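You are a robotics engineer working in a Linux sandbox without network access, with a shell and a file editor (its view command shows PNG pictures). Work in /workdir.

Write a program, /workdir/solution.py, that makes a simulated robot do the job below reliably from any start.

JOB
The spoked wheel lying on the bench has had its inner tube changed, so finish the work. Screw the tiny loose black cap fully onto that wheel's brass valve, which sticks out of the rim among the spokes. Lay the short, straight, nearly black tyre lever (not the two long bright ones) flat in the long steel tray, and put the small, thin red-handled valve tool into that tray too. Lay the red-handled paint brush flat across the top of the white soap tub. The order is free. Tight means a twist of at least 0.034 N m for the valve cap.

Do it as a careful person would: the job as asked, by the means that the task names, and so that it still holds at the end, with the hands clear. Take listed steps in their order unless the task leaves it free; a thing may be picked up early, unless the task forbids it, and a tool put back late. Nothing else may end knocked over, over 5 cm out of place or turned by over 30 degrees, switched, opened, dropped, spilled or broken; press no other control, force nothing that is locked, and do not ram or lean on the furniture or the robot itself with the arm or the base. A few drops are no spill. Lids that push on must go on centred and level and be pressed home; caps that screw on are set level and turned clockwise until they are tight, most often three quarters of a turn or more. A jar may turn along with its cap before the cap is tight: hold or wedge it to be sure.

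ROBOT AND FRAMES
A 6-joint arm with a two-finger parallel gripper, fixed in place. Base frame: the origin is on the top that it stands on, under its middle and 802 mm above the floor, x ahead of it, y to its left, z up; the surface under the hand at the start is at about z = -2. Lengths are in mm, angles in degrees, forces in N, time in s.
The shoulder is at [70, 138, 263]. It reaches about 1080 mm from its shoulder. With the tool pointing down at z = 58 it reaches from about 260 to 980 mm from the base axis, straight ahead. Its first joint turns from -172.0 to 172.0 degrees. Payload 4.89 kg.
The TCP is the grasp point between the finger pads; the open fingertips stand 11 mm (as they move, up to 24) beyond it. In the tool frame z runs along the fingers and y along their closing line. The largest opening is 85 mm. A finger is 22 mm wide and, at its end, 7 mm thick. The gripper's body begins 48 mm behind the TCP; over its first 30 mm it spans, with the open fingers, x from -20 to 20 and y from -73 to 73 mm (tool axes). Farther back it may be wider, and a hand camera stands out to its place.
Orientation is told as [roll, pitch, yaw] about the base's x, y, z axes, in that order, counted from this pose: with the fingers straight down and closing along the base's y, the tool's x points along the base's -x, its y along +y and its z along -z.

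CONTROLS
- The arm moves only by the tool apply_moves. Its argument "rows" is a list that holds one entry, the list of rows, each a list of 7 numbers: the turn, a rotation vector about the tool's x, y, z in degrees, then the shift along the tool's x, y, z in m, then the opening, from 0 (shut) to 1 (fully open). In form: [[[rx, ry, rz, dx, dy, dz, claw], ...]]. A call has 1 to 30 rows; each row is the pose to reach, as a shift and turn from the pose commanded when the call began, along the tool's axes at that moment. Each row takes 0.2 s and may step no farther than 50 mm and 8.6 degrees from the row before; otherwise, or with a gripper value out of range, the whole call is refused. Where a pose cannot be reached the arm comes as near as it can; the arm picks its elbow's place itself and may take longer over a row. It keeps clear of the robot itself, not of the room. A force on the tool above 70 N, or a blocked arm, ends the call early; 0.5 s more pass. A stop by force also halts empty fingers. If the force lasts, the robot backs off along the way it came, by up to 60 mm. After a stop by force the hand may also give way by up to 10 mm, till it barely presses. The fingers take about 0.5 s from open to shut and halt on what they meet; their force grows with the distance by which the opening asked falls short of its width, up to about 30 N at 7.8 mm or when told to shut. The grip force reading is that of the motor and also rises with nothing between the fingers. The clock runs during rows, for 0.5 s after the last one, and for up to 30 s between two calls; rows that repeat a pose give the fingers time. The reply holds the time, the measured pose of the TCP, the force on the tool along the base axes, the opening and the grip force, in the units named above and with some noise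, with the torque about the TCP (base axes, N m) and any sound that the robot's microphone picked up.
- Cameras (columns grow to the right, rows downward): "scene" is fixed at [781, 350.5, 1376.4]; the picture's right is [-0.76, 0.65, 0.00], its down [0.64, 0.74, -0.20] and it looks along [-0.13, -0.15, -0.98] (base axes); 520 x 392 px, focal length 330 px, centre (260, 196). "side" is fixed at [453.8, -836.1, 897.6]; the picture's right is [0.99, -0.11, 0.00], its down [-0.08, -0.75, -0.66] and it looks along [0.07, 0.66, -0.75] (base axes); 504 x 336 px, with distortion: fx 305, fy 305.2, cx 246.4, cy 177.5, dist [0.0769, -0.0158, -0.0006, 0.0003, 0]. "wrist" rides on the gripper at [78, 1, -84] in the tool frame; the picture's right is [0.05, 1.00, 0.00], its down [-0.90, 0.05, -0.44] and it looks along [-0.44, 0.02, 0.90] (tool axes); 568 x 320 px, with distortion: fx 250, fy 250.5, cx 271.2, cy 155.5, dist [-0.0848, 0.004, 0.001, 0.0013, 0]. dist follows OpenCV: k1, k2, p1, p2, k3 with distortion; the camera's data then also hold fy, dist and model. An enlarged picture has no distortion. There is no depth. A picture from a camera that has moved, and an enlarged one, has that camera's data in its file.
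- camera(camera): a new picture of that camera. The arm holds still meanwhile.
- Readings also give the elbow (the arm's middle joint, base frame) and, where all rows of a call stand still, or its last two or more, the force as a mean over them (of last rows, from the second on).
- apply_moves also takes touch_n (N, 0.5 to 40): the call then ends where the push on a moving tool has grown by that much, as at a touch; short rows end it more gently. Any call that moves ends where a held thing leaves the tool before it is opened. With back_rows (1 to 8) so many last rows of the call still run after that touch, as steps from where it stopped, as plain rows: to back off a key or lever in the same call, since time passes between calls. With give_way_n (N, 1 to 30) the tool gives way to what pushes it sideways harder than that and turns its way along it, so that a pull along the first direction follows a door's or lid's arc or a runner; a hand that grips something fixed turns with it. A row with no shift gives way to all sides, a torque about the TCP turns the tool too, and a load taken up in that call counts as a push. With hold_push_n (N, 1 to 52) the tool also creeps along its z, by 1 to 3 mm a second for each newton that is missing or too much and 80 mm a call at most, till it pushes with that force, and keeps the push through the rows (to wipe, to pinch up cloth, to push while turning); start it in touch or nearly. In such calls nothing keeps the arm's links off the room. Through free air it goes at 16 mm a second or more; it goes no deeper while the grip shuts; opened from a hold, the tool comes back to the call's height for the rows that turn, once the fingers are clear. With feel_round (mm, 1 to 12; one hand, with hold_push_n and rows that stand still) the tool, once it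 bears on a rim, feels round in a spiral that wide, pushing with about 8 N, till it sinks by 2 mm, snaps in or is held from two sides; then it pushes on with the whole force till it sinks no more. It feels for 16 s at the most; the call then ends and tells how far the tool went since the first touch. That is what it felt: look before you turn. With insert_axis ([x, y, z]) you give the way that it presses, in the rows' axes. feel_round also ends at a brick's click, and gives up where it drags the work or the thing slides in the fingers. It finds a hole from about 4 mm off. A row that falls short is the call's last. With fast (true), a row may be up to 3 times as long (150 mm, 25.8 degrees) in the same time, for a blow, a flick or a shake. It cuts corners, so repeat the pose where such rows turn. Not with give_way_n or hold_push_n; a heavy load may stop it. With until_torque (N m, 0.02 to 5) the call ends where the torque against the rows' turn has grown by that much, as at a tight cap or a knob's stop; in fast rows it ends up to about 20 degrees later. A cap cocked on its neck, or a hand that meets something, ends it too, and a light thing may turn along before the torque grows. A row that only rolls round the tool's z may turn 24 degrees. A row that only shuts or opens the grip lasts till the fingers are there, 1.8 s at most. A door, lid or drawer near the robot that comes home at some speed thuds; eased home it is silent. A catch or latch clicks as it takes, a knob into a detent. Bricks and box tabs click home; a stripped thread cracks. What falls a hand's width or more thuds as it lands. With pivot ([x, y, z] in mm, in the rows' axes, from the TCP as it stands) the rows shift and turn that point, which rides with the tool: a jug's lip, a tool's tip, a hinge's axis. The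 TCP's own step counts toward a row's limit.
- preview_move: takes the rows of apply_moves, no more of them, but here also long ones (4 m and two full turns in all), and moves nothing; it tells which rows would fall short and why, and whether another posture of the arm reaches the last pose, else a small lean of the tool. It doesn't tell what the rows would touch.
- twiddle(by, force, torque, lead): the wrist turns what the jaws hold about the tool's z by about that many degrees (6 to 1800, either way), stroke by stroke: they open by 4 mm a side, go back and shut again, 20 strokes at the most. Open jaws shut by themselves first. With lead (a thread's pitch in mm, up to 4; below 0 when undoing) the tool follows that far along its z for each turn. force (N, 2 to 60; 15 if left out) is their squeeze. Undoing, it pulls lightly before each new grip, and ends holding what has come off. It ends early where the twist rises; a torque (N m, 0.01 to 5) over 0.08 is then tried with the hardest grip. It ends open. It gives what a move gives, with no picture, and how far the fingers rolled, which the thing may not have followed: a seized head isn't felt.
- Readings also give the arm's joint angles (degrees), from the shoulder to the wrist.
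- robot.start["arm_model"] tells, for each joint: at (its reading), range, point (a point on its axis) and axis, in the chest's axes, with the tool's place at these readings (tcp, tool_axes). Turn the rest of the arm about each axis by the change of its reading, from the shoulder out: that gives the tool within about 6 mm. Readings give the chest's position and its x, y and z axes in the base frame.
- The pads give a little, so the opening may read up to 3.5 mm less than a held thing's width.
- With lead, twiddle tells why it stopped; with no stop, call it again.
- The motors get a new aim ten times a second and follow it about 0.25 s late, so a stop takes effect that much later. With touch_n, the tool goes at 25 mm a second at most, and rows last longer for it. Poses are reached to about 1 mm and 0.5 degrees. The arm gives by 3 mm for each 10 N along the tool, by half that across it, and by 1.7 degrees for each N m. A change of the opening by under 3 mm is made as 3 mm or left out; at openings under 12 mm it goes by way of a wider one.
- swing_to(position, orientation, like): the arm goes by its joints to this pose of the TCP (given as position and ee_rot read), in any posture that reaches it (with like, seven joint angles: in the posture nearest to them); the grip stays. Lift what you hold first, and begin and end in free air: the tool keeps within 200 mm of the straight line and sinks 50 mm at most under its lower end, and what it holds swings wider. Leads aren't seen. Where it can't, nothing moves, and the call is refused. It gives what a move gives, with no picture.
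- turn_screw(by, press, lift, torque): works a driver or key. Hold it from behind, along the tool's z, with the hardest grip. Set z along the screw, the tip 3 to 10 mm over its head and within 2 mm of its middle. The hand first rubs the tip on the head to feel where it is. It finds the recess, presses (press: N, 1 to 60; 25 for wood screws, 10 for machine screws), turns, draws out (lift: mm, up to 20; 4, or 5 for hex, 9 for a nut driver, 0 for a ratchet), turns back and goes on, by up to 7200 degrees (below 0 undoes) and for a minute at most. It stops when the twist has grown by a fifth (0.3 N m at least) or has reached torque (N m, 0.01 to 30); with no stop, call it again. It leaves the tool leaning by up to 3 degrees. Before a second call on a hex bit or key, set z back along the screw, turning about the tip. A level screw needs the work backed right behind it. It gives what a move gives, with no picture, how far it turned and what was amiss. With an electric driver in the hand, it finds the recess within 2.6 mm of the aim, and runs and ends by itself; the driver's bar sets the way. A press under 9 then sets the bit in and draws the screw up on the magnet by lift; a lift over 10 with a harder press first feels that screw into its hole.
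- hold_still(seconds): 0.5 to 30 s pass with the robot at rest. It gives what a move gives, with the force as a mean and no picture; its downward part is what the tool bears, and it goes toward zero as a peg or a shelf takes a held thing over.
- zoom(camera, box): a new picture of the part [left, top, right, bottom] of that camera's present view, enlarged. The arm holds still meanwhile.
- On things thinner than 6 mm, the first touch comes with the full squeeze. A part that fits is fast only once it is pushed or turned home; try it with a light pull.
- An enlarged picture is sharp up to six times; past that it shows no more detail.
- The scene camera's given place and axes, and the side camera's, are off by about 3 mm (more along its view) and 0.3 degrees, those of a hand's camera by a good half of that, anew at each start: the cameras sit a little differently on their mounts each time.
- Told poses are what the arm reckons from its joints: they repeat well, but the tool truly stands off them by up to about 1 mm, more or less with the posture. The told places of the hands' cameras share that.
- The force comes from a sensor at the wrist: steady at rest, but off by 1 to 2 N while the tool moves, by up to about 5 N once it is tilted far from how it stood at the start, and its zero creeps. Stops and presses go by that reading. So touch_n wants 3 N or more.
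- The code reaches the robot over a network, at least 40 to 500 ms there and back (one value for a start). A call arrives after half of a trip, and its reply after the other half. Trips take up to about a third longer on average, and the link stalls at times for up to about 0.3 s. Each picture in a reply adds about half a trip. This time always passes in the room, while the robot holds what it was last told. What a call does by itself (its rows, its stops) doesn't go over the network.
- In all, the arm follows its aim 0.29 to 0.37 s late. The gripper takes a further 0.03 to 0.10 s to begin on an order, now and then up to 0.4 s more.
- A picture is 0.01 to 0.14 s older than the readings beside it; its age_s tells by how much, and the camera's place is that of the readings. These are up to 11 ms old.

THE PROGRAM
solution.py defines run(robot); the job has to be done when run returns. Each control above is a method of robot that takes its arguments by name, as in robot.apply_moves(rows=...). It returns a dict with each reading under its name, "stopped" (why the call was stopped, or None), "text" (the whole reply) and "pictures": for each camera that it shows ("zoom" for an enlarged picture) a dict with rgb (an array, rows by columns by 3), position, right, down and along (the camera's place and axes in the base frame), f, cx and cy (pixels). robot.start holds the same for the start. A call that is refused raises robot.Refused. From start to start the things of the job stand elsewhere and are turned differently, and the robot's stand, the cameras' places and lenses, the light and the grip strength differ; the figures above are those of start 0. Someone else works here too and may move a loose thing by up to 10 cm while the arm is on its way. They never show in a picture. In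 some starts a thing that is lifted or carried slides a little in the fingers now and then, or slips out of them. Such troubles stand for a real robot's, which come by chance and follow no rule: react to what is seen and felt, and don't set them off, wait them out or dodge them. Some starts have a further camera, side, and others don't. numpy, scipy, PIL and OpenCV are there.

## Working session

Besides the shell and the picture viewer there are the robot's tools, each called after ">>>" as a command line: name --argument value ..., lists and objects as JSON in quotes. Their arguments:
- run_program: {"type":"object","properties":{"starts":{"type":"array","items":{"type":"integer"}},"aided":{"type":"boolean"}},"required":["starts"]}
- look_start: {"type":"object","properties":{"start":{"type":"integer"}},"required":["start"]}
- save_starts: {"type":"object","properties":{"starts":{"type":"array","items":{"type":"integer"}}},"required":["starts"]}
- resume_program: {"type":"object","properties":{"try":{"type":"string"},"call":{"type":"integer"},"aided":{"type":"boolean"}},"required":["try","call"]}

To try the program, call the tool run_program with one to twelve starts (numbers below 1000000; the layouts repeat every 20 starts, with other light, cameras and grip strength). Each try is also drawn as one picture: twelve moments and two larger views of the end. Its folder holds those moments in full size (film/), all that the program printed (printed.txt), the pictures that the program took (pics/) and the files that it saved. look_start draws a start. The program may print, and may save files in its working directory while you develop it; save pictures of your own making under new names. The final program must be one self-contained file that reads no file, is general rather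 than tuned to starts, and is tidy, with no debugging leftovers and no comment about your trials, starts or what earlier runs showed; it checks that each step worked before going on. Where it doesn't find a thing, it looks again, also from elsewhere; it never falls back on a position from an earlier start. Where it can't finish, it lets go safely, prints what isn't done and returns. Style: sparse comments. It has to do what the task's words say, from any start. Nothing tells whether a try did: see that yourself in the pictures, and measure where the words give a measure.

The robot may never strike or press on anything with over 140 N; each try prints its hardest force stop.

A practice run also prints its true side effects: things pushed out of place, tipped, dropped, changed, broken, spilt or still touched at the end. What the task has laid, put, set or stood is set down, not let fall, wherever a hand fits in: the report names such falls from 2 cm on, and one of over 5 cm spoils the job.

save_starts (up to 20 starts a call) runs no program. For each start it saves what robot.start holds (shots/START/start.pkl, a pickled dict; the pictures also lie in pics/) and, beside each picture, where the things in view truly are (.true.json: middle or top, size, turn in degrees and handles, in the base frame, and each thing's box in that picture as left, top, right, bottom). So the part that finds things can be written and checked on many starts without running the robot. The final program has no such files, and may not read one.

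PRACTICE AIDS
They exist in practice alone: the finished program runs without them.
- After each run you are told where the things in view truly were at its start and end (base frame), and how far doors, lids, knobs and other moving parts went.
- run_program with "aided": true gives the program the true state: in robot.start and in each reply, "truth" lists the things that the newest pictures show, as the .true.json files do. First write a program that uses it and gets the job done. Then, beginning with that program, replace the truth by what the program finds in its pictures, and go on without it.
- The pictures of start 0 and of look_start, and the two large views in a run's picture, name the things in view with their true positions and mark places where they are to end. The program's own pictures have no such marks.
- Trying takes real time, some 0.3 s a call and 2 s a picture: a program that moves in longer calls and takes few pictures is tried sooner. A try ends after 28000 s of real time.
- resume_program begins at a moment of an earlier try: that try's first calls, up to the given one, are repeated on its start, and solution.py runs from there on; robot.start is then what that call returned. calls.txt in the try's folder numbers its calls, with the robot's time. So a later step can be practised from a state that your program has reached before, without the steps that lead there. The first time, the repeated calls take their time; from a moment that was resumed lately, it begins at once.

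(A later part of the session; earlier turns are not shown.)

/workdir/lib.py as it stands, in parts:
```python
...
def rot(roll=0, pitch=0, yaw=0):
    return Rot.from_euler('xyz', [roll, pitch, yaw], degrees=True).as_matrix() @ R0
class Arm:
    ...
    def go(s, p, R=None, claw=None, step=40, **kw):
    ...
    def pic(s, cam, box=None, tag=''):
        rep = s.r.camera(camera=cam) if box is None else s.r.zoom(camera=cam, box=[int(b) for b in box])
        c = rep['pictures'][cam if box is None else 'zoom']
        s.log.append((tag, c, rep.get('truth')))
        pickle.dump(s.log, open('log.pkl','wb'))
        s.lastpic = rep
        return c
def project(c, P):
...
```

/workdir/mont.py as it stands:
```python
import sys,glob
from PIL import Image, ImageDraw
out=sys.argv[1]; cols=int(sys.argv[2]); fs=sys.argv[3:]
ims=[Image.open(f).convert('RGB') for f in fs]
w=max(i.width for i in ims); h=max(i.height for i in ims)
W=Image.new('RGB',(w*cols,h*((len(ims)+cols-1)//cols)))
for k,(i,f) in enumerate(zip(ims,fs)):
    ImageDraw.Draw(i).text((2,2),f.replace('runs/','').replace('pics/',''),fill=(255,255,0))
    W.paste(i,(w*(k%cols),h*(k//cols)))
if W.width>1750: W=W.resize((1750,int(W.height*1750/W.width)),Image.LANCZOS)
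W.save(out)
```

>>> run_program --starts '[0]' --aided true

```text
start 0: the program ran to its end; ended at 43 s after 36 calls; force stops 0; side effects: none; picture: runs/003_start0/film.png
truly, at the start (base frame, mm): worn tyre lever middle [595.0, -49.0, 111.0], turned 44.0 degrees; steel tray top [1118.0, 190.0, 2.0], turned 40.0 degrees; rear wheel middle [449.0, -188.0, 71.0], turned 44.0 degrees; red valve tool middle [773.0, -107.0, 4.0], turned 130.0 degrees; long steel tray middle [1118.0, 190.0, 23.0], turned 40.0 degrees; soap brush middle [743.0, 258.0, 6.0], turned -132.0 degrees; tyre soap tub middle [319.0, 247.0, 15.0], turned 129.0 degrees; second length of the rear tyre bead middle [500.0, 39.0, 94.0], turned to -0.0 degrees (shut 0.0, open 85.0); third length of the rear tyre bead middle [409.0, 41.0, 94.0], turned to -0.0 degrees (shut 0.0, open 85.0); first length of the rear tyre bead middle [583.0, 3.0, 94.0], turned to -0.0 degrees (shut 0.0, open 85.0); fourth length of the rear tyre bead middle [324.0, 9.0, 94.0], turned to -0.0 degrees (shut 0.0, open 85.0); sprocket nut middle [450.0, -149.0, 123.0], turned 44.0 degrees; sixteenth length of the rear tyre bead middle [645.0, -63.0, 94.0], turned to -0.0 degrees (shut 0.0, open 85.0); impact socket middle [488.0, 429.0, 200.0], turned to -0.0 degrees (shut 0.0, open 360.0); impact wrench direction switch middle [389.0, 391.0, 165.0], slid to 0.0 (shut 0.0, open 8.0); cordless impact wrench middle [393.0, 396.0, 142.0], turned 19.0 degrees
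truly, at the end (base frame, mm): worn tyre lever middle [595.0, -49.0, 111.0], turned 44.0 degrees; steel tray top [1118.0, 190.0, 2.0], turned 40.0 degrees; rear wheel middle [449.0, -188.0, 71.0], turned 44.0 degrees; red valve tool middle [773.0, -107.0, 4.0], turned 130.0 degrees; long steel tray middle [1118.0, 190.0, 23.0], turned 40.0 degrees; soap brush middle [743.0, 258.0, 6.0], turned -132.0 degrees; tyre soap tub middle [319.0, 247.0, 15.0], turned 129.0 degrees; impact wrench direction switch middle [389.0, 391.0, 165.0], slid to 0.0 (shut 0.0, open 8.0); cordless impact wrench middle [393.0, 396.0, 142.0], turned 19.0 degrees; impact wrench trigger middle [416.0, 404.0, 153.0], slid to -0.0 (shut 0.0, open 7.0); impact socket middle [488.0, 429.0, 200.0], turned to -0.0 degrees (shut 0.0, open 360.0); third length of the rear tyre bead middle [409.0, 41.0, 94.0], turned to -0.0 degrees (shut 0.0, open 85.0); fourth length of the rear tyre bead middle [324.0, 9.0, 94.0], turned to -0.0 degrees (shut 0.0, open 85.0); battery pack middle [384.0, 393.0, 25.0], turned 19.0 degrees; second length of the rear tyre bead middle [500.0, 39.0, 94.0], turned to -0.0 degrees (shut 0.0, open 85.0); fifth length of the rear tyre bead middle [259.0, -54.0, 94.0], turned to -0.0 degrees (shut 0.0, open 85.0)
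truly, parts that move: second length of the rear tyre bead turns from 0 (shut) to 85 (open) degrees: -0 at the start, -0 to -0 on the way, -0 at the end; third length of the rear tyre bead turns from 0 (shut) to 85 (open) degrees: -0 at the start, -0 to -0 on the way, -0 at the end; first length of the rear tyre bead turns from 0 (shut) to 85 (open) degrees: -0 at the start, -0 to -0 on the way, -0 at the end; fourth length of the rear tyre bead turns from 0 (shut) to 85 (open) degrees: -0 at the start, -0 to -0 on the way, -0 at the end; sixteenth length of the rear tyre bead turns from 0 (shut) to 85 (open) degrees: -0 at the start, -0 to -0 on the way, -0 at the end; impact socket turns from 0 (shut) to 360 (open) degrees: -0 at the start, -0 to -0 on the way, -0 at the end; impact wrench direction switch slides from 0 (shut) to 8 (open) mm: 0 at the start, 0 to 0 on the way, 0 at the end; fifteenth length of the rear tyre bead turns from 0 (shut) to 85 (open) degrees: -0 at the start, -0 to -0 on the way, -0 at the end
z': [-3.0, 24.0]}, {'name': 'sixteenth length of the rear tyre bead', 'centre': [645.0, -63.0, 94.0], 'moves': 'turns', 'axis': [-0.54, 0.84, 0.0], 'pivot': [660.0, -53.0, 99.0], 'now': -0.0, 'shut_open': [0.0, 85.0]}], 'pictures': {}}
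   {'name': 'valve spring', 'centre': [1020.0, 89.0, 20.0], 'size': [50.0, 25.0, 25.0], 'yaw': 6.0, 'tilt': 0, 'foot_top_z': [8.0, 32.0]}
   {'name': 'new inner tube valve', 'centre': [915.0, 222.0, 34.0], 'size': [28.0, 36.0, 72.0], 'yaw': 44.0, 'tilt': 1, 'foot_top_z': [-3.0, 70.0]}
   {'name': 'bent brake lever', 'centre': [1062.0, 107.0, 13.0], 'size': [180.0, 50.0, 15.0], 'yaw': 53.0, 'tilt': 180, 'foot_top_z': [5.0, 21.0]}
   {'name': 'grey cover plate', 'centre': [1037.0, 117.0, 5.0], 'size': [155.0, 90.0, 6.0], 'yaw': 40.0, 'tilt': 0, 'foot_top_z': [2.0, 8.0]}
   {'name': 'old sprocket', 'centre': [1117.0, 222.0, 4.0], 'size': [46.0, 45.0, 6.0], 'yaw': 40.0, 'tilt': 0, 'foot_top_z': [2.0, 7.0]}
   {'name': 'new inner tube', 'centre': [833.0, 309.0, 17.0], 'corners': [[1028.0, 551.0, 17.0], [581.0, 124.0, 17.0], [656.0, 68.0, 17.0], [1081.0, 474.0, 17.0]], 'top_z': 17.0}
   {'name': 'small yellow screwdriver', 'centre': [1185.0, 205.0, 10.0], 'size': [116.0, 18.0, 21.0], 'yaw': 48.0, 'tilt': 31, 'foot_top_z': [-3.0, 24.0]}
go [1030  120  150] -> [1030.1, 119.5, 151.0] [-0.2, -25.1, 30.1] None [-1.1, -1.9, 0.5] [-4.3, 69.0, 0.0, 32.9, 123.1, 76.3, -31.7]
   {'name': 'connecting rod', 'centre': [1215.0, 219.0, 27.0], 'size': [118.0, 39.0, 13.0], 'yaw': 33.0, 'tilt': 1, 'foot_top_z': [19.0, 35.0]}
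   {'name': 'brass nut', 'centre': [1168.0, 269.0, 7.0], 'size': [26.0, 22.0, 11.0], 'yaw': 40.0, 'tilt': 0, 'foot_top_z': [2.0, 12.0]}
   {'name': 'old bottle cap', 'centre': [1259.0, 270.0, 12.0], 'size': [32.0, 32.0, 20.0], 'yaw': 40.0, 'tilt': 0, 'foot_top_z': [1.0, 22.0]}
go [760 270 150] -> [761.0, 269.9, 149.2] [0.0, -0.3, -41.8] None [0.2, 0.1, -0.4] [10.9, 43.2, 0.0, 74.3, 117.7, 90.2, 52.7]
   {'name': 'battery charger', 'centre': [610.0, 512.0, 20.0], 'size': [140.0, 150.0, 45.0], 'yaw': 44.0, 'tilt': 0, 'foot_top_z': [-2.0, 43.0]}
   {'name': 'battery pack', 'centre': [593.0, 531.0, 70.0], 'size': [112.0, 74.0, 54.0], 'yaw': 44.0, 'tilt': 0, 'foot_top_z': [43.0, 97.0]}
go [600 200 300] -> [599.9, 200.2, 300.0] [0.3, 0.3, -0.2] None [-0.3, 0.6, -0.1] [6.7, 12.6, 0.0, 97.6, 110.0, 89.7, 6.9]
go [319 247 300] -> [319.0, 246.9, 299.5] [-0.1, -0.2, -0.3] None [-0.1, 0.2, 0.0] [21.8, -19.3, 0.0, 127.6, 108.4, 90.2, 22.0]
```

```bash
cd /workdir; cut -c1-420 runs/003_start0/printed.txt;  python3 mont.py pics/a.png 3 $(ls runs/003_start0/pics/*.png | tail -n +4)
```

```text
go [600 -50 200] -> [600.1, -49.5, 200.1] [-0.2, 0.0, -45.7] None [0.2, -0.2, 0.5] [-19.5, 14.9, 0.0, 111.3, 126.1, 90.2, 26.2]
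   {'name': 'wooden bearer', 'centre': [536.0, -105.0, 13.0], 'size': [70.0, 490.0, 30.0], 'yaw': 44.0, 'tilt': 0, 'foot_top_z': [-2.0, 28.0]}
   {'name': 'rear sprocket', 'centre': [449.0, -188.0, 116.0], 'size': [162.0, 162.0, 6.0], 'yaw': 44.0, 'tilt': 0, 'foot_top_z': [113.0, 119.0]}
go [740 -20 170] -> [740.0, -20.8, 170.4] [0.2, 0.0, -90.3] None [-0.3, -0.1, 0.4] [-13.1, 33.2, 0.0, 88.5, 121.9, 89.9, 77.2]
   {'name': 'valve cap', 'centre': [734.0, -30.0, 5.0], 'size': [13.0, 12.0, 15.0], 'yaw': 43.0, 'tilt': 0, 'foot_top_z': [-2.0, 13.0]}
go [734. -30. 170.] -> [734.1, -30.1, 169.8] [0.0, 0.0, -150.0] None [0.3, 0.3, 0.1] [-14.0, 32.7, 0.0, 89.5, 122.2, 90.0, 136.0]
go [734. -30.  90.] -> [734.3, -30.1, 90.0] [0.0, -0.1, -150.0] None [0.2, -0.2, 0.3] [-14.0, 39.2, 0.0, 92.4, 131.5, 90.0, 136.0]
go [734. -30. 200.] -> [733.1, -30.0, 200.0] [0.0, -0.1, -150.0] None [-0.1, -0.2, -0.7] [-14.0, 30.5, 0.0, 87.9, 118.4, 90.0, 136.0]
go [930 100 200] -> [930.0, 99.9, 200.8] [0.4, 0.0, 20.0] None [-0.3, -0.3, 0.2] [-2.4, 61.7, 0.0, 31.5, 93.0, 89.6, -22.4]
150 0 {'stopped': None, 'text': 'would fall short: row 1 (row 1: joint 3 at its end (1 is at the shoulder); short by 177.0 mm and 8.0 degrees; no clear posture reaches the last pose from here)', 'would fall short': 'row 1 (row 1: joint 3 at its end (1 is at the shoulder); short by 177.0 mm and 8.0 degrees; no clear posture reaches the last pose from here)', 'truth': [{'name': 'worn tyre lever', 'centre': [595.0, -49.
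150 -10 {'stopped': None, 'text': 'would fall short: row 1 (row 1: joint 3 at its end (1 is at the shoulder); short by 163.0 mm and 10.0 degrees; no clear posture reaches the last pose from here)', 'would fall short': 'row 1 (row 1: joint 3 at its end (1 is at the shoulder); short by 163.0 mm and 10.0 degrees; no clear posture reaches the last pose from here)', 'truth': [{'name': 'worn tyre lever', 'centre': [595.0, 
150 -20 {'stopped': None, 'text': 'would fall short: row 1 (row 1: joint 3 at its end (1 is at the shoulder); short by 141.0 mm and 14.0 degrees; no clear posture reaches the last pose from here)', 'would fall short': 'row 1 (row 1: joint 3 at its end (1 is at the shoulder); short by 141.0 mm and 14.0 degrees; no clear posture reaches the last pose from here)', 'truth': [{'name': 'worn tyre lever', 'centre': [595.0, 
150 -30 {'stopped': None, 'text': 'would fall short: row 1 (row 1: joint 3 at its end (1 is at the shoulder); short by 95.0 mm and 14.0 degrees; no clear posture reaches the last pose from here)', 'would fall short': 'row 1 (row 1: joint 3 at its end (1 is at the shoulder); short by 95.0 mm and 14.0 degrees; no clear posture reaches the last pose from here)', 'truth': [{'name': 'worn tyre lever', 'centre': [595.0, -4
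150 -45 {'stopped': None, 'text': 'would fall short: row 1 (row 1: joint 3 at its end (1 is at the shoulder); short by 10.0 mm and 2.0 degrees; no clear posture reaches the last pose from here)', 'would fall short': 'row 1 (row 1: joint 3 at its end (1 is at the shoulder); short by 10.0 mm and 2.0 degrees; no clear posture reaches the last pose from here)', 'truth': [{'name': 'worn tyre lever', 'centre': [595.0, -49.
20 0 {'stopped': None, 'text': 'would fall short: row 1 (row 1: joint 3 at its end (1 is at the shoulder); short by 219.0 mm and 8.0 degrees; no clear posture reaches the last pose from here)', 'would fall short': 'row 1 (row 1: joint 3 at its end (1 is at the shoulder); short by 219.0 mm and 8.0 degrees; no clear posture reaches the last pose from here)', 'truth': [{'name': 'worn tyre lever', 'centre': [595.0, -49.0
20 -10 {'stopped': None, 'text': 'would fall short: row 1 (row 1: joint 3 at its end (1 is at the shoulder); short by 197.0 mm and 9.0 degrees; no clear posture reaches the last pose from here)', 'would fall short': 'row 1 (row 1: joint 3 at its end (1 is at the shoulder); short by 197.0 mm and 9.0 degrees; no clear posture reaches the last pose from here)', 'truth': [{'name': 'worn tyre lever', 'centre': [595.0, -49
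20 -20 {'stopped': None, 'text': 'would fall short: row 1 (row 1: joint 3 at its end (1 is at the shoulder); short by 162.0 mm and 13.0 degrees; no clear posture reaches the last pose from here)', 'would fall short': 'row 1 (row 1: joint 3 at its end (1 is at the shoulder); short by 162.0 mm and 13.0 degrees; no clear posture reaches the last pose from here)', 'truth': [{'name': 'worn tyre lever', 'centre': [595.0, -
20 -30 {'stopped': None, 'text': 'would fall short: row 1 (row 1: joint 3 at its end (1 is at the shoulder); short by 102.0 mm and 12.0 degrees; no clear posture reaches the last pose from here)', 'would fall short': 'row 1 (row 1: joint 3 at its end (1 is at the shoulder); short by 102.0 mm and 12.0 degrees; no clear posture reaches the last pose from here)', 'truth': [{'name': 'worn tyre lever', 'centre': [595.0, -
20 -45 {'stopped': None, 'text': 'would fall short: row 1 (row 1: joint 3 at its end (1 is at the shoulder); short by 30.0 mm and 5.0 degrees; no clear posture reaches the last pose from here)', 'would fall short': 'row 1 (row 1: joint 3 at its end (1 is at the shoulder); short by 30.0 mm and 5.0 degrees; no clear posture reaches the last pose from here)', 'truth': [{'name': 'worn tyre lever', 'centre': [595.0, -49.0
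   {'name': 'valve spring', 'centre': [1020.0, 89.0, 20.0], 'size': [50.0, 25.0, 25.0], 'yaw': 6.0, 'tilt': 0, 'foot_top_z': [8.0, 32.0]}
   {'name': 'new inner tube valve', 'centre': [915.0, 222.0, 34.0], 'size': [28.0, 36.0, 72.0], 'yaw': 44.0, 'tilt': 1, 'foot_top_z': [-3.0, 70.0]}
   {'name': 'bent brake lever', 'centre': [1062.0, 107.0, 13.0], 'size': [180.0, 50.0, 15.0], 'yaw': 53.0, 'tilt': 180, 'foot_top_z': [5.0, 21.0]}
   {'name': 'grey cover plate', 'centre': [1037.0, 117.0, 5.0], 'size': [155.0, 90.0, 6.0], 'yaw': 40.0, 'tilt': 0, 'foot_top_z': [2.0, 8.0]}
   {'name': 'old sprocket', 'centre': [1117.0, 222.0, 4.0], 'size': [46.0, 45.0, 6.0], 'yaw': 40.0, 'tilt': 0, 'foot_top_z': [2.0, 7.0]}
   {'name': 'new inner tube', 'centre': [833.0, 309.0, 17.0], 'corners': [[1028.0, 551.0, 17.0], [581.0, 124.0, 17.0], [656.0, 68.0, 17.0], [1081.0, 474.0, 17.0]], 'top_z': 17.0}
   {'name': 'small yellow screwdriver', 'centre': [1185.0, 205.0, 10.0], 'size': [116.0, 18.0, 21.0], 'yaw': 48.0, 'tilt': 31, 'foot_top_z': [-3.0, 24.0]}
go [1030  120  150] -> [1030.1, 119.5, 151.0] [-0.2, -25.1, 30.1] None [-1.1, -1.9, 0.5] [-4.3, 69.0, 0.0, 32.9, 123.1, 76.3, -31.7]
   {'name': 'connecting rod', 'centre': [1215.0, 219.0, 27.0], 'size': [118.0, 39.0, 13.0], 'yaw': 33.0, 'tilt': 1, 'foot_top_z': [19.0, 35.0]}
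   {'name': 'brass nut', 'centre': [1168.0, 269.0, 7.0], 'size': [26.0, 22.0, 11.0], 'yaw': 40.0, 'tilt': 0, 'foot_top_z': [2.0, 12.0]}
   {'name': 'old bottle cap', 'centre': [1259.0, 270.0, 12.0], 'size': [32.0, 32.0, 20.0], 'yaw': 40.0, 'tilt': 0, 'foot_top_z': [1.0, 22.0]}
go [760 270 150] -> [761.0, 269.9, 149.2] [0.0, -0.3, -41.8] None [0.2, 0.1, -0.4] [10.9, 43.2, 0.0, 74.3, 117.7, 90.2, 52.7]
   {'name': 'battery charger', 'centre': [610.0, 512.0, 20.0], 'size': [140.0, 150.0, 45.0], 'yaw': 44.0, 'tilt': 0, 'foot_top_z': [-2.0, 43.0]}
   {'name': 'battery pack', 'centre': [593.0, 531.0, 70.0], 'size': [112.0, 74.0, 54.0], 'yaw': 44.0, 'tilt': 0, 'foot_top_z': [43.0, 97.0]}
go [600 200 300] -> [599.9, 200.2, 300.0] [0.3, 0.3, -0.2] None [-0.3, 0.6, -0.1] [6.7, 12.6, 0.0, 97.6, 110.0, 89.7, 6.9]
go [319 247 300] -> [319.0, 246.9, 299.5] [-0.1, -0.2, -0.3] None [-0.1, 0.2, 0.0] [21.8, -19.3, 0.0, 127.6, 108.4, 90.2, 22.0]
```

View /workdir/pics/a.png

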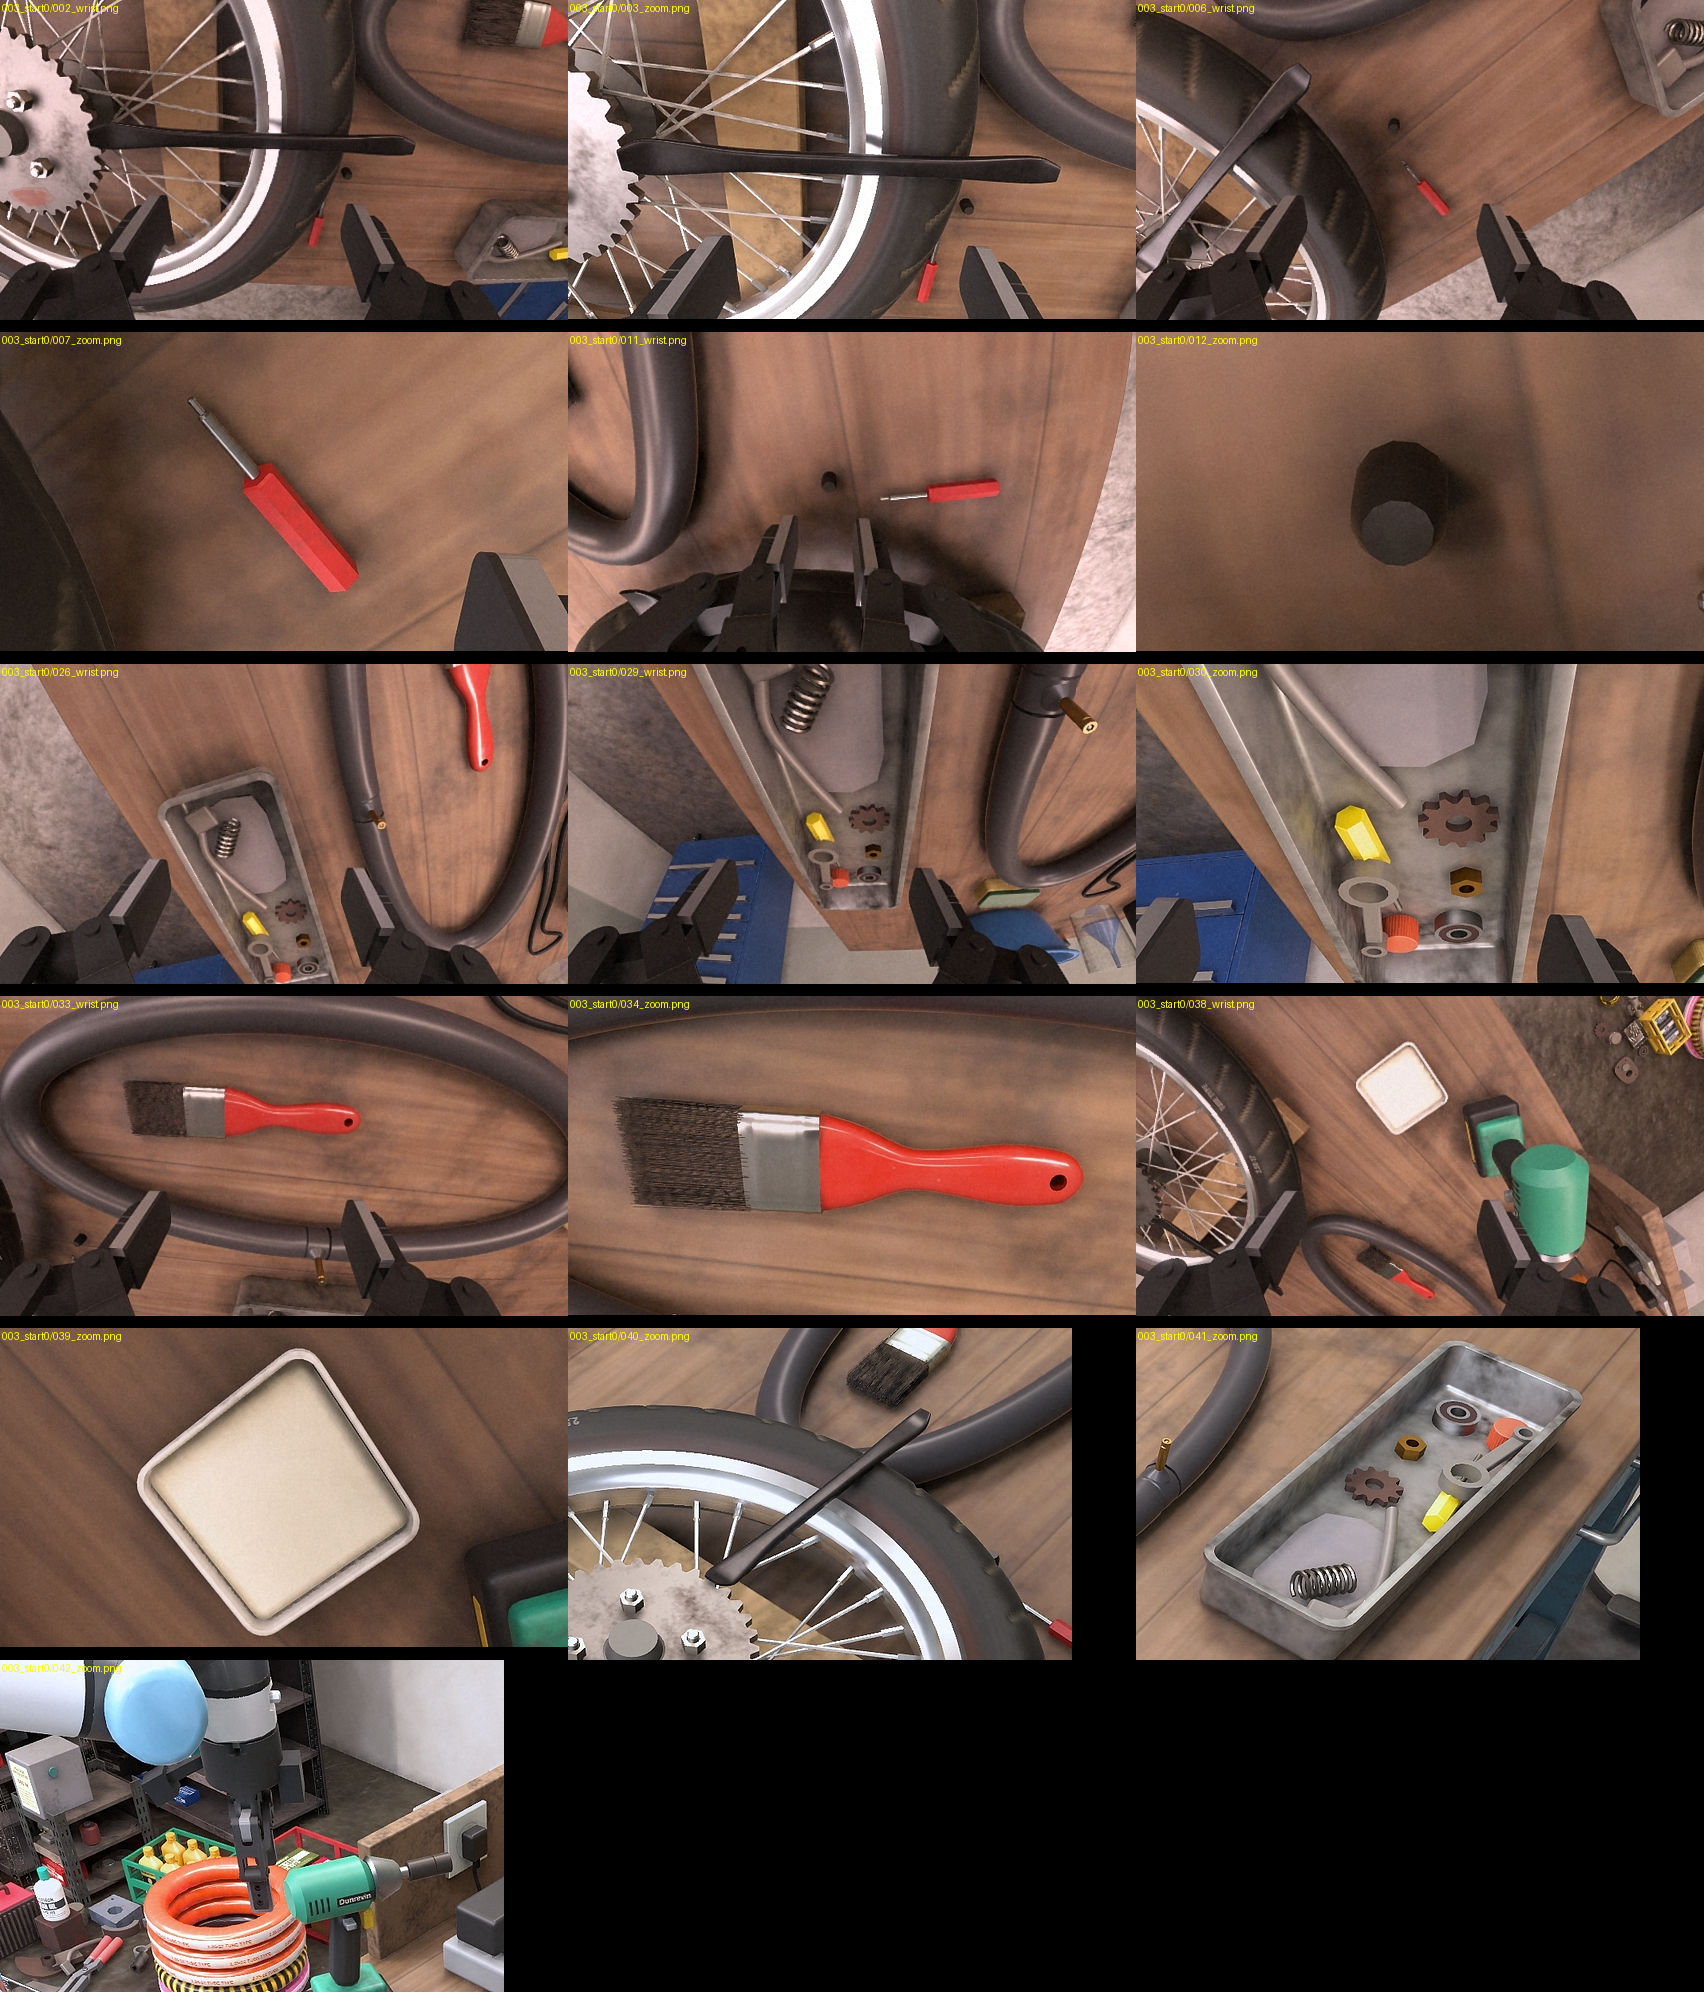

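```bash
cd /workdir; cat lib.py > solution.py; cat >> solution.py <<'E'
def run(robot):
    a = Arm(robot)
    def zoomat(cam, base, P, half, tag):
        q = project(base, P)
        z = a.pic(cam, [q[0]-half, q[1]-half*.75, q[0]+half, q[1]+half*.75], (tag, a.p.copy(), a.R.copy(), a.last['opening']))
    sc = robot.start['pictures']['scene']
    P = np.array([800, 350, 600.])
    a.go([700,250,500], rot(0,-45,0), 0.25)
    R = rot(0,-90,-10)
    a.go(P, R, 0.25)
    zoomat('scene', sc, P-R[:,2]*90, 70, 'a')
    a.go(P, R, 0.6); robot.hold_still(seconds=0.5)
    a.go(P, R, 0.6)
    zoomat('scene', sc, P-R[:,2]*90, 70, 'b')
    R2 = R @ Rot.from_euler('z', 90, degrees=True).as_matrix()
    a.go(P, R2, 0.25)
    zoomat('scene', sc, P-R[:,2]*90, 70, 'c')
    zoomat('scene', sc, P-R[:,2]*250, 150, 'd')
    a.go([760,-20,300], rot(0,0,-140), 0)
    def probe(x,y,R,z0=70):
        a.go([x,y,z0+50], R); a.go([x,y,z0], R)
        r = a.go([x,y,10], R, step=4, touch_n=4); print(r['text'][:330])
        a.go([x,y,z0+50], R)
    probe(820,0,rot(0,0,-140), 40)
    u = np.array([.766,.643]); v = np.array([-.643,.766]); c = np.array([1118,190])
    for uu,vv in ((-130,22),(-140,-14)):
        q = c+uu*u+vv*v - 8*u
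        probe(q[0],q[1],rot(0,20,-140))
    b = a.pic('wrist')
    for t in a.lastpic['truth']:
        if 'spring' in t['name'] or 'tray' in t['name']: print(t)
E
```

```text
(no output)
```

>>> run_program --starts '[0]' --aided true

```text
start 0: the program ran to its end; ended at 44 s after 24 calls; force stops 0; side effects: none; picture: runs/004_start0/film.png
truly, at the start (base frame, mm): worn tyre lever middle [595.0, -49.0, 111.0], turned 44.0 degrees; steel tray top [1118.0, 190.0, 2.0], turned 40.0 degrees; rear wheel middle [449.0, -188.0, 71.0], turned 44.0 degrees; red valve tool middle [773.0, -107.0, 4.0], turned 130.0 degrees; long steel tray middle [1118.0, 190.0, 23.0], turned 40.0 degrees; soap brush middle [743.0, 258.0, 6.0], turned -132.0 degrees; tyre soap tub middle [319.0, 247.0, 15.0], turned 129.0 degrees; second length of the rear tyre bead middle [500.0, 39.0, 94.0], turned to -0.0 degrees (shut 0.0, open 85.0); third length of the rear tyre bead middle [409.0, 41.0, 94.0], turned to -0.0 degrees (shut 0.0, open 85.0); first length of the rear tyre bead middle [583.0, 3.0, 94.0], turned to -0.0 degrees (shut 0.0, open 85.0); fourth length of the rear tyre bead middle [324.0, 9.0, 94.0], turned to -0.0 degrees (shut 0.0, open 85.0); sprocket nut middle [450.0, -149.0, 123.0], turned 44.0 degrees; sixteenth length of the rear tyre bead middle [645.0, -63.0, 94.0], turned to -0.0 degrees (shut 0.0, open 85.0); impact socket middle [488.0, 429.0, 200.0], turned to -0.0 degrees (shut 0.0, open 360.0); impact wrench direction switch middle [389.0, 391.0, 165.0], slid to 0.0 (shut 0.0, open 8.0); cordless impact wrench middle [393.0, 396.0, 142.0], turned 19.0 degrees
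truly, at the end (base frame, mm): worn tyre lever middle [595.0, -49.0, 111.0], turned 44.0 degrees; steel tray top [1118.0, 190.0, 2.0], turned 40.0 degrees; rear wheel middle [449.0, -188.0, 71.0], turned 44.0 degrees; red valve tool middle [773.0, -107.0, 4.0], turned 130.0 degrees; long steel tray middle [1118.0, 190.0, 23.0], turned 40.0 degrees; soap brush middle [743.0, 258.0, 6.0], turned -132.0 degrees; tyre soap tub middle [319.0, 247.0, 15.0], turned 129.0 degrees; valve spring middle [1021.0, 88.0, 20.0], turned 6.0 degrees; bent brake lever middle [1062.0, 106.0, 13.0], turned 53.0 degrees; grey cover plate middle [1037.0, 117.0, 5.0], turned 40.0 degrees; new inner tube valve middle [915.0, 222.0, 34.0], turned 44.0 degrees; old sprocket middle [1117.0, 222.0, 4.0], turned 40.0 degrees; small yellow screwdriver middle [1185.0, 205.0, 10.0], turned 48.0 degrees; connecting rod middle [1215.0, 219.0, 27.0], turned 33.0 degrees; brass nut middle [1168.0, 269.0, 7.0], turned 40.0 degrees; new inner tube middle [833.0, 309.0, 17.0]
truly, parts that move: second length of the rear tyre bead turns from 0 (shut) to 85 (open) degrees: -0 at the start, -0 to -0 on the way, -0 at the end; third length of the rear tyre bead turns from 0 (shut) to 85 (open) degrees: -0 at the start, -0 to -0 on the way, -0 at the end; first length of the rear tyre bead turns from 0 (shut) to 85 (open) degrees: -0 at the start, -0 to -0 on the way, -0 at the end; fourth length of the rear tyre bead turns from 0 (shut) to 85 (open) degrees: -0 at the start, -0 to -0 on the way, -0 at the end; sixteenth length of the rear tyre bead turns from 0 (shut) to 85 (open) degrees: -0 at the start, -0 to -0 on the way, -0 at the end; impact socket turns from 0 (shut) to 360 (open) degrees: -0 at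 the start, -0 to -0 on the way, -0 at the end; impact wrench direction switch slides from 0 (shut) to 8 (open) mm: 0 at the start, 0 to 0 on the way, 0 at the end; fifteenth length of the rear tyre bead turns from 0 (shut) to 85 (open) degrees: -0 at the start, -0 to -0 on the way, -0 at the end
 [0.1, -0.3, -139.8] None [-0.1, -0.4, -0.4] [-10.0, 48.7, 0.0, 74.0, 122.5, 90.3, 129.8]
go [998.1 118.1 120. ] -> [997.4, 118.5, 120.9] [0.2, 19.8, -139.8] None [-0.9, -1.6, 0.4] [-4.5, 67.2, 0.0, 38.3, 119.9, 76.4, 137.1]
go [998.1 118.1  70. ] -> [999.3, 117.8, 69.8] [0.1, 20.3, -139.8] None [-0.9, -0.9, 0.3] [-4.6, 70.7, 0.0, 39.0, 124.5, 75.9, 137.1]
go [998.1 118.1  10. ] -> [998.9, 117.9, 33.6] [0.2, 20.4, -139.9] stopped in row 12: the force on the tool changed by as much as was asked; the commanded pose now lies on the row's line, as far along as the tool got [-0.8, -1.1, 1.2] [-4.6, 73.4, 0.0, 39.1, 127.3, 76.0, 137.2]
t: 34.6
position: [998.9, 117.9, 33.6]
ee_rot: [0.2, 20.4, -139.9]
wrist_force: [-0.8, -1.1, 1.2]
wrist_torque: [0.11, -0.16, 0.01]
opening: 0.0
grasp_force: 20.7
joint angles: [-4.6, 73.4, 0.0, 39.1, 127.3, 76.0, 137.2]
elbow: [466.9, -26.2, 385.1]
joints allow a turn about the tool's z of: [30.0, -310.0]
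chest position: [0.1, 
go [998.1 118.1 120. ] -> [998.7, 118.6, 119.8] [-0.2, 19.8, -140.5] None [-1.0, -0.8, -0.1] [-4.5, 67.6, 0.0, 37.6, 119.5, 76.2, 137.8]
go [1013.6   84.1  120. ] -> [1013.5, 84.3, 120.0] [-0.3, 19.8, -140.0] None [-0.5, -0.9, 0.1] [-6.7, 70.6, 0.0, 31.1, 115.4, 75.5, 135.0]
go [1013.6   84.1   70. ] -> [1013.4, 84.1, 69.8] [0.3, 19.9, -139.8] None [-0.8, -1.2, 0.2] [-6.6, 73.4, 0.0, 33.1, 120.6, 75.8, 135.0]
go [1013.6   84.1   10. ] -> [1014.4, 83.8, 58.4] [0.3, 19.9, -139.8] stopped in row 6: the force on the tool changed by as much as was asked; the commanded pose now lies on the row's line, as far along as the tool got [-0.9, -1.3, 1.6] [-6.6, 74.5, 0.0, 32.6, 121.3, 75.9, 135.0]
t: 41.5
position: [1014.4, 83.8, 58.4]
ee_rot: [0.3, 19.9, -139.8]
wrist_force: [-0.9, -1.3, 1.6]
wrist_torque: [0.16, -0.11, 0.04]
opening: 0.0
grasp_force: 21.7
joint angles: [-6.6, 74.5, 0.0, 32.6, 121.3, 75.9, 135.0]
elbow: [468.0, -40.1, 377.0]
joints allow a turn about the tool's z of: [40.0, -310.0]
chest position: [0.1, 
go [1013.6   84.1  120. ] -> [1013.0, 83.8, 119.8] [-0.4, 20.3, -140.1] None [-0.8, -1.0, 0.5] [-6.8, 70.3, 0.0, 32.1, 116.3, 75.1, 135.0]
{'name': 'steel tray', 'top': [1118.0, 190.0, 2.0], 'size': [414.0, 119.0], 'yaw': 40.0}
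{'name': 'long steel tray', 'centre': [1118.0, 190.0, 23.0], 'size': [420.0, 125.0, 50.0], 'yaw': 40.0, 'tilt': 0, 'foot_top_z': [-2.0, 48.0]}
{'name': 'valve spring', 'centre': [1021.0, 88.0, 20.0], 'size': [50.0, 25.0, 25.0], 'yaw': 6.0, 'tilt': 0, 'foot_top_z': [8.0, 32.0]}
```

```bash
cd /workdir; grep "^go" runs/004_start0/printed.txt | cut -c1-250 | head -10; python3 - <<'E'
import pickle, numpy as np, cv2
from lib import *
L=pickle.load(open('runs/004_start0/log.pkl','rb'))
out=[]
for tag,c,_ in L[:4]:
    n,p,R,o=tag
    ax = R[:,1] if n in 'ab' else R[:,0]
    s=3 if n!='d' else 1.5
    a,z=np.meshgrid(np.arange(-390,390)/s, (np.arange(-700,100))/s)
    P=p+a[...,None]*ax+z[...,None]*R[:,2]
    q=project(c,P).astype(np.float32)
    im=cv2.remap(c['rgb'],q[...,0],q[...,1],cv2.INTER_CUBIC)
    im=(255*(im/255.)**.6).astype(np.uint8)
    ov=im.copy()
    st=20 if n!='d' else 40
    for k in range(-480,200,st):
        cv2.line(ov,(0,int(700+k*s)),(780,int(700+k*s)),(0,255,0),1); cv2.line(ov,(int(390+k*s),0),(int(390+k*s),800),(0,255,0),1)
    im=cv2.addWeighted(im,.75,ov,.25,0)
    for k in range(-480,200,st):
        cv2.putText(im,str(k),(0,int(700+k*s)),0,.4,(255,255,0)); cv2.putText(im,str(k),(int(390+k*s),795),0,.4,(255,255,0))
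    out.append(im); print(o)
cv2.imwrite('pics/a.png',np.vstack([np.hstack(out[:2]),np.hstack(out[2:])])[...,::-1])
E
```

```text
go [700 250 500] -> [700.1, 250.5, 500.1] [-0.3, -44.7, 0.1] None [-1.0, -3.1, -0.2] [13.6, 8.1, 0.0, 93.8, 145.8, 99.7, 9.6]
go [800. 350. 600.] -> [798.8, 349.3, 600.9] [54.0, -89.7, -63.8] None [-0.9, -4.8, -1.7] [25.8, 35.0, 0.0, 71.2, 196.0, 125.7, 0.4]
go [800. 350. 600.] -> [800.5, 349.5, 599.9] [179.8, -89.6, 170.3] None [-0.6, -4.7, -2.0] [25.8, 35.5, 0.0, 70.9, 197.0, 125.6, -0.3]
go [800. 350. 600.] -> [799.7, 350.1, 600.0] [93.5, -89.7, -103.9] None [-0.8, -4.6, -1.7] [26.0, 35.5, 0.0, 70.6, 196.2, 126.4, 0.3]
go [800. 350. 600.] -> [800.3, 350.2, 599.7] [89.9, -0.5, -99.9] None [-1.0, -4.4, -1.9] [25.8, 35.3, 0.0, 70.9, 196.1, 125.7, 89.6]
go [760 -20 300] -> [761.1, -18.9, 299.2] [-0.1, 0.2, -139.8] None [0.1, 0.1, 0.2] [-12.6, 29.2, 0.0, 74.6, 103.8, 89.8, 127.2]
go [820   0  90] -> [821.3, -0.2, 89.3] [-0.1, 0.1, -139.8] None [0.0, -0.2, 0.1] [-10.2, 48.7, 0.0, 74.0, 122.7, 89.9, 129.7]
go [820   0  40] -> [819.2, -0.2, 40.4] [-0.1, 0.1, -140.3] None [-0.2, 0.0, -0.1] [-10.2, 52.5, 0.0, 75.2, 127.7, 89.9, 130.1]
go [820   0  10] -> [819.4, 0.3, 21.6] [0.0, 0.1, -140.3] stopped in row 7: the force on the tool changed by as much as was asked; the commanded pose now lies on the row's line, as far along as the tool got [0.5, -0.4, 1.1] [-10.2, 54.1, 0.0, 75.3, 1
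go [820   0  90] -> [820.3, 0.4, 89.6] [0.1, -0.3, -139.8] None [-0.1, -0.4, -0.4] [-10.0, 48.7, 0.0, 74.0, 122.5, 90.3, 129.8]
21.8
51.5
21.8
21.8
```

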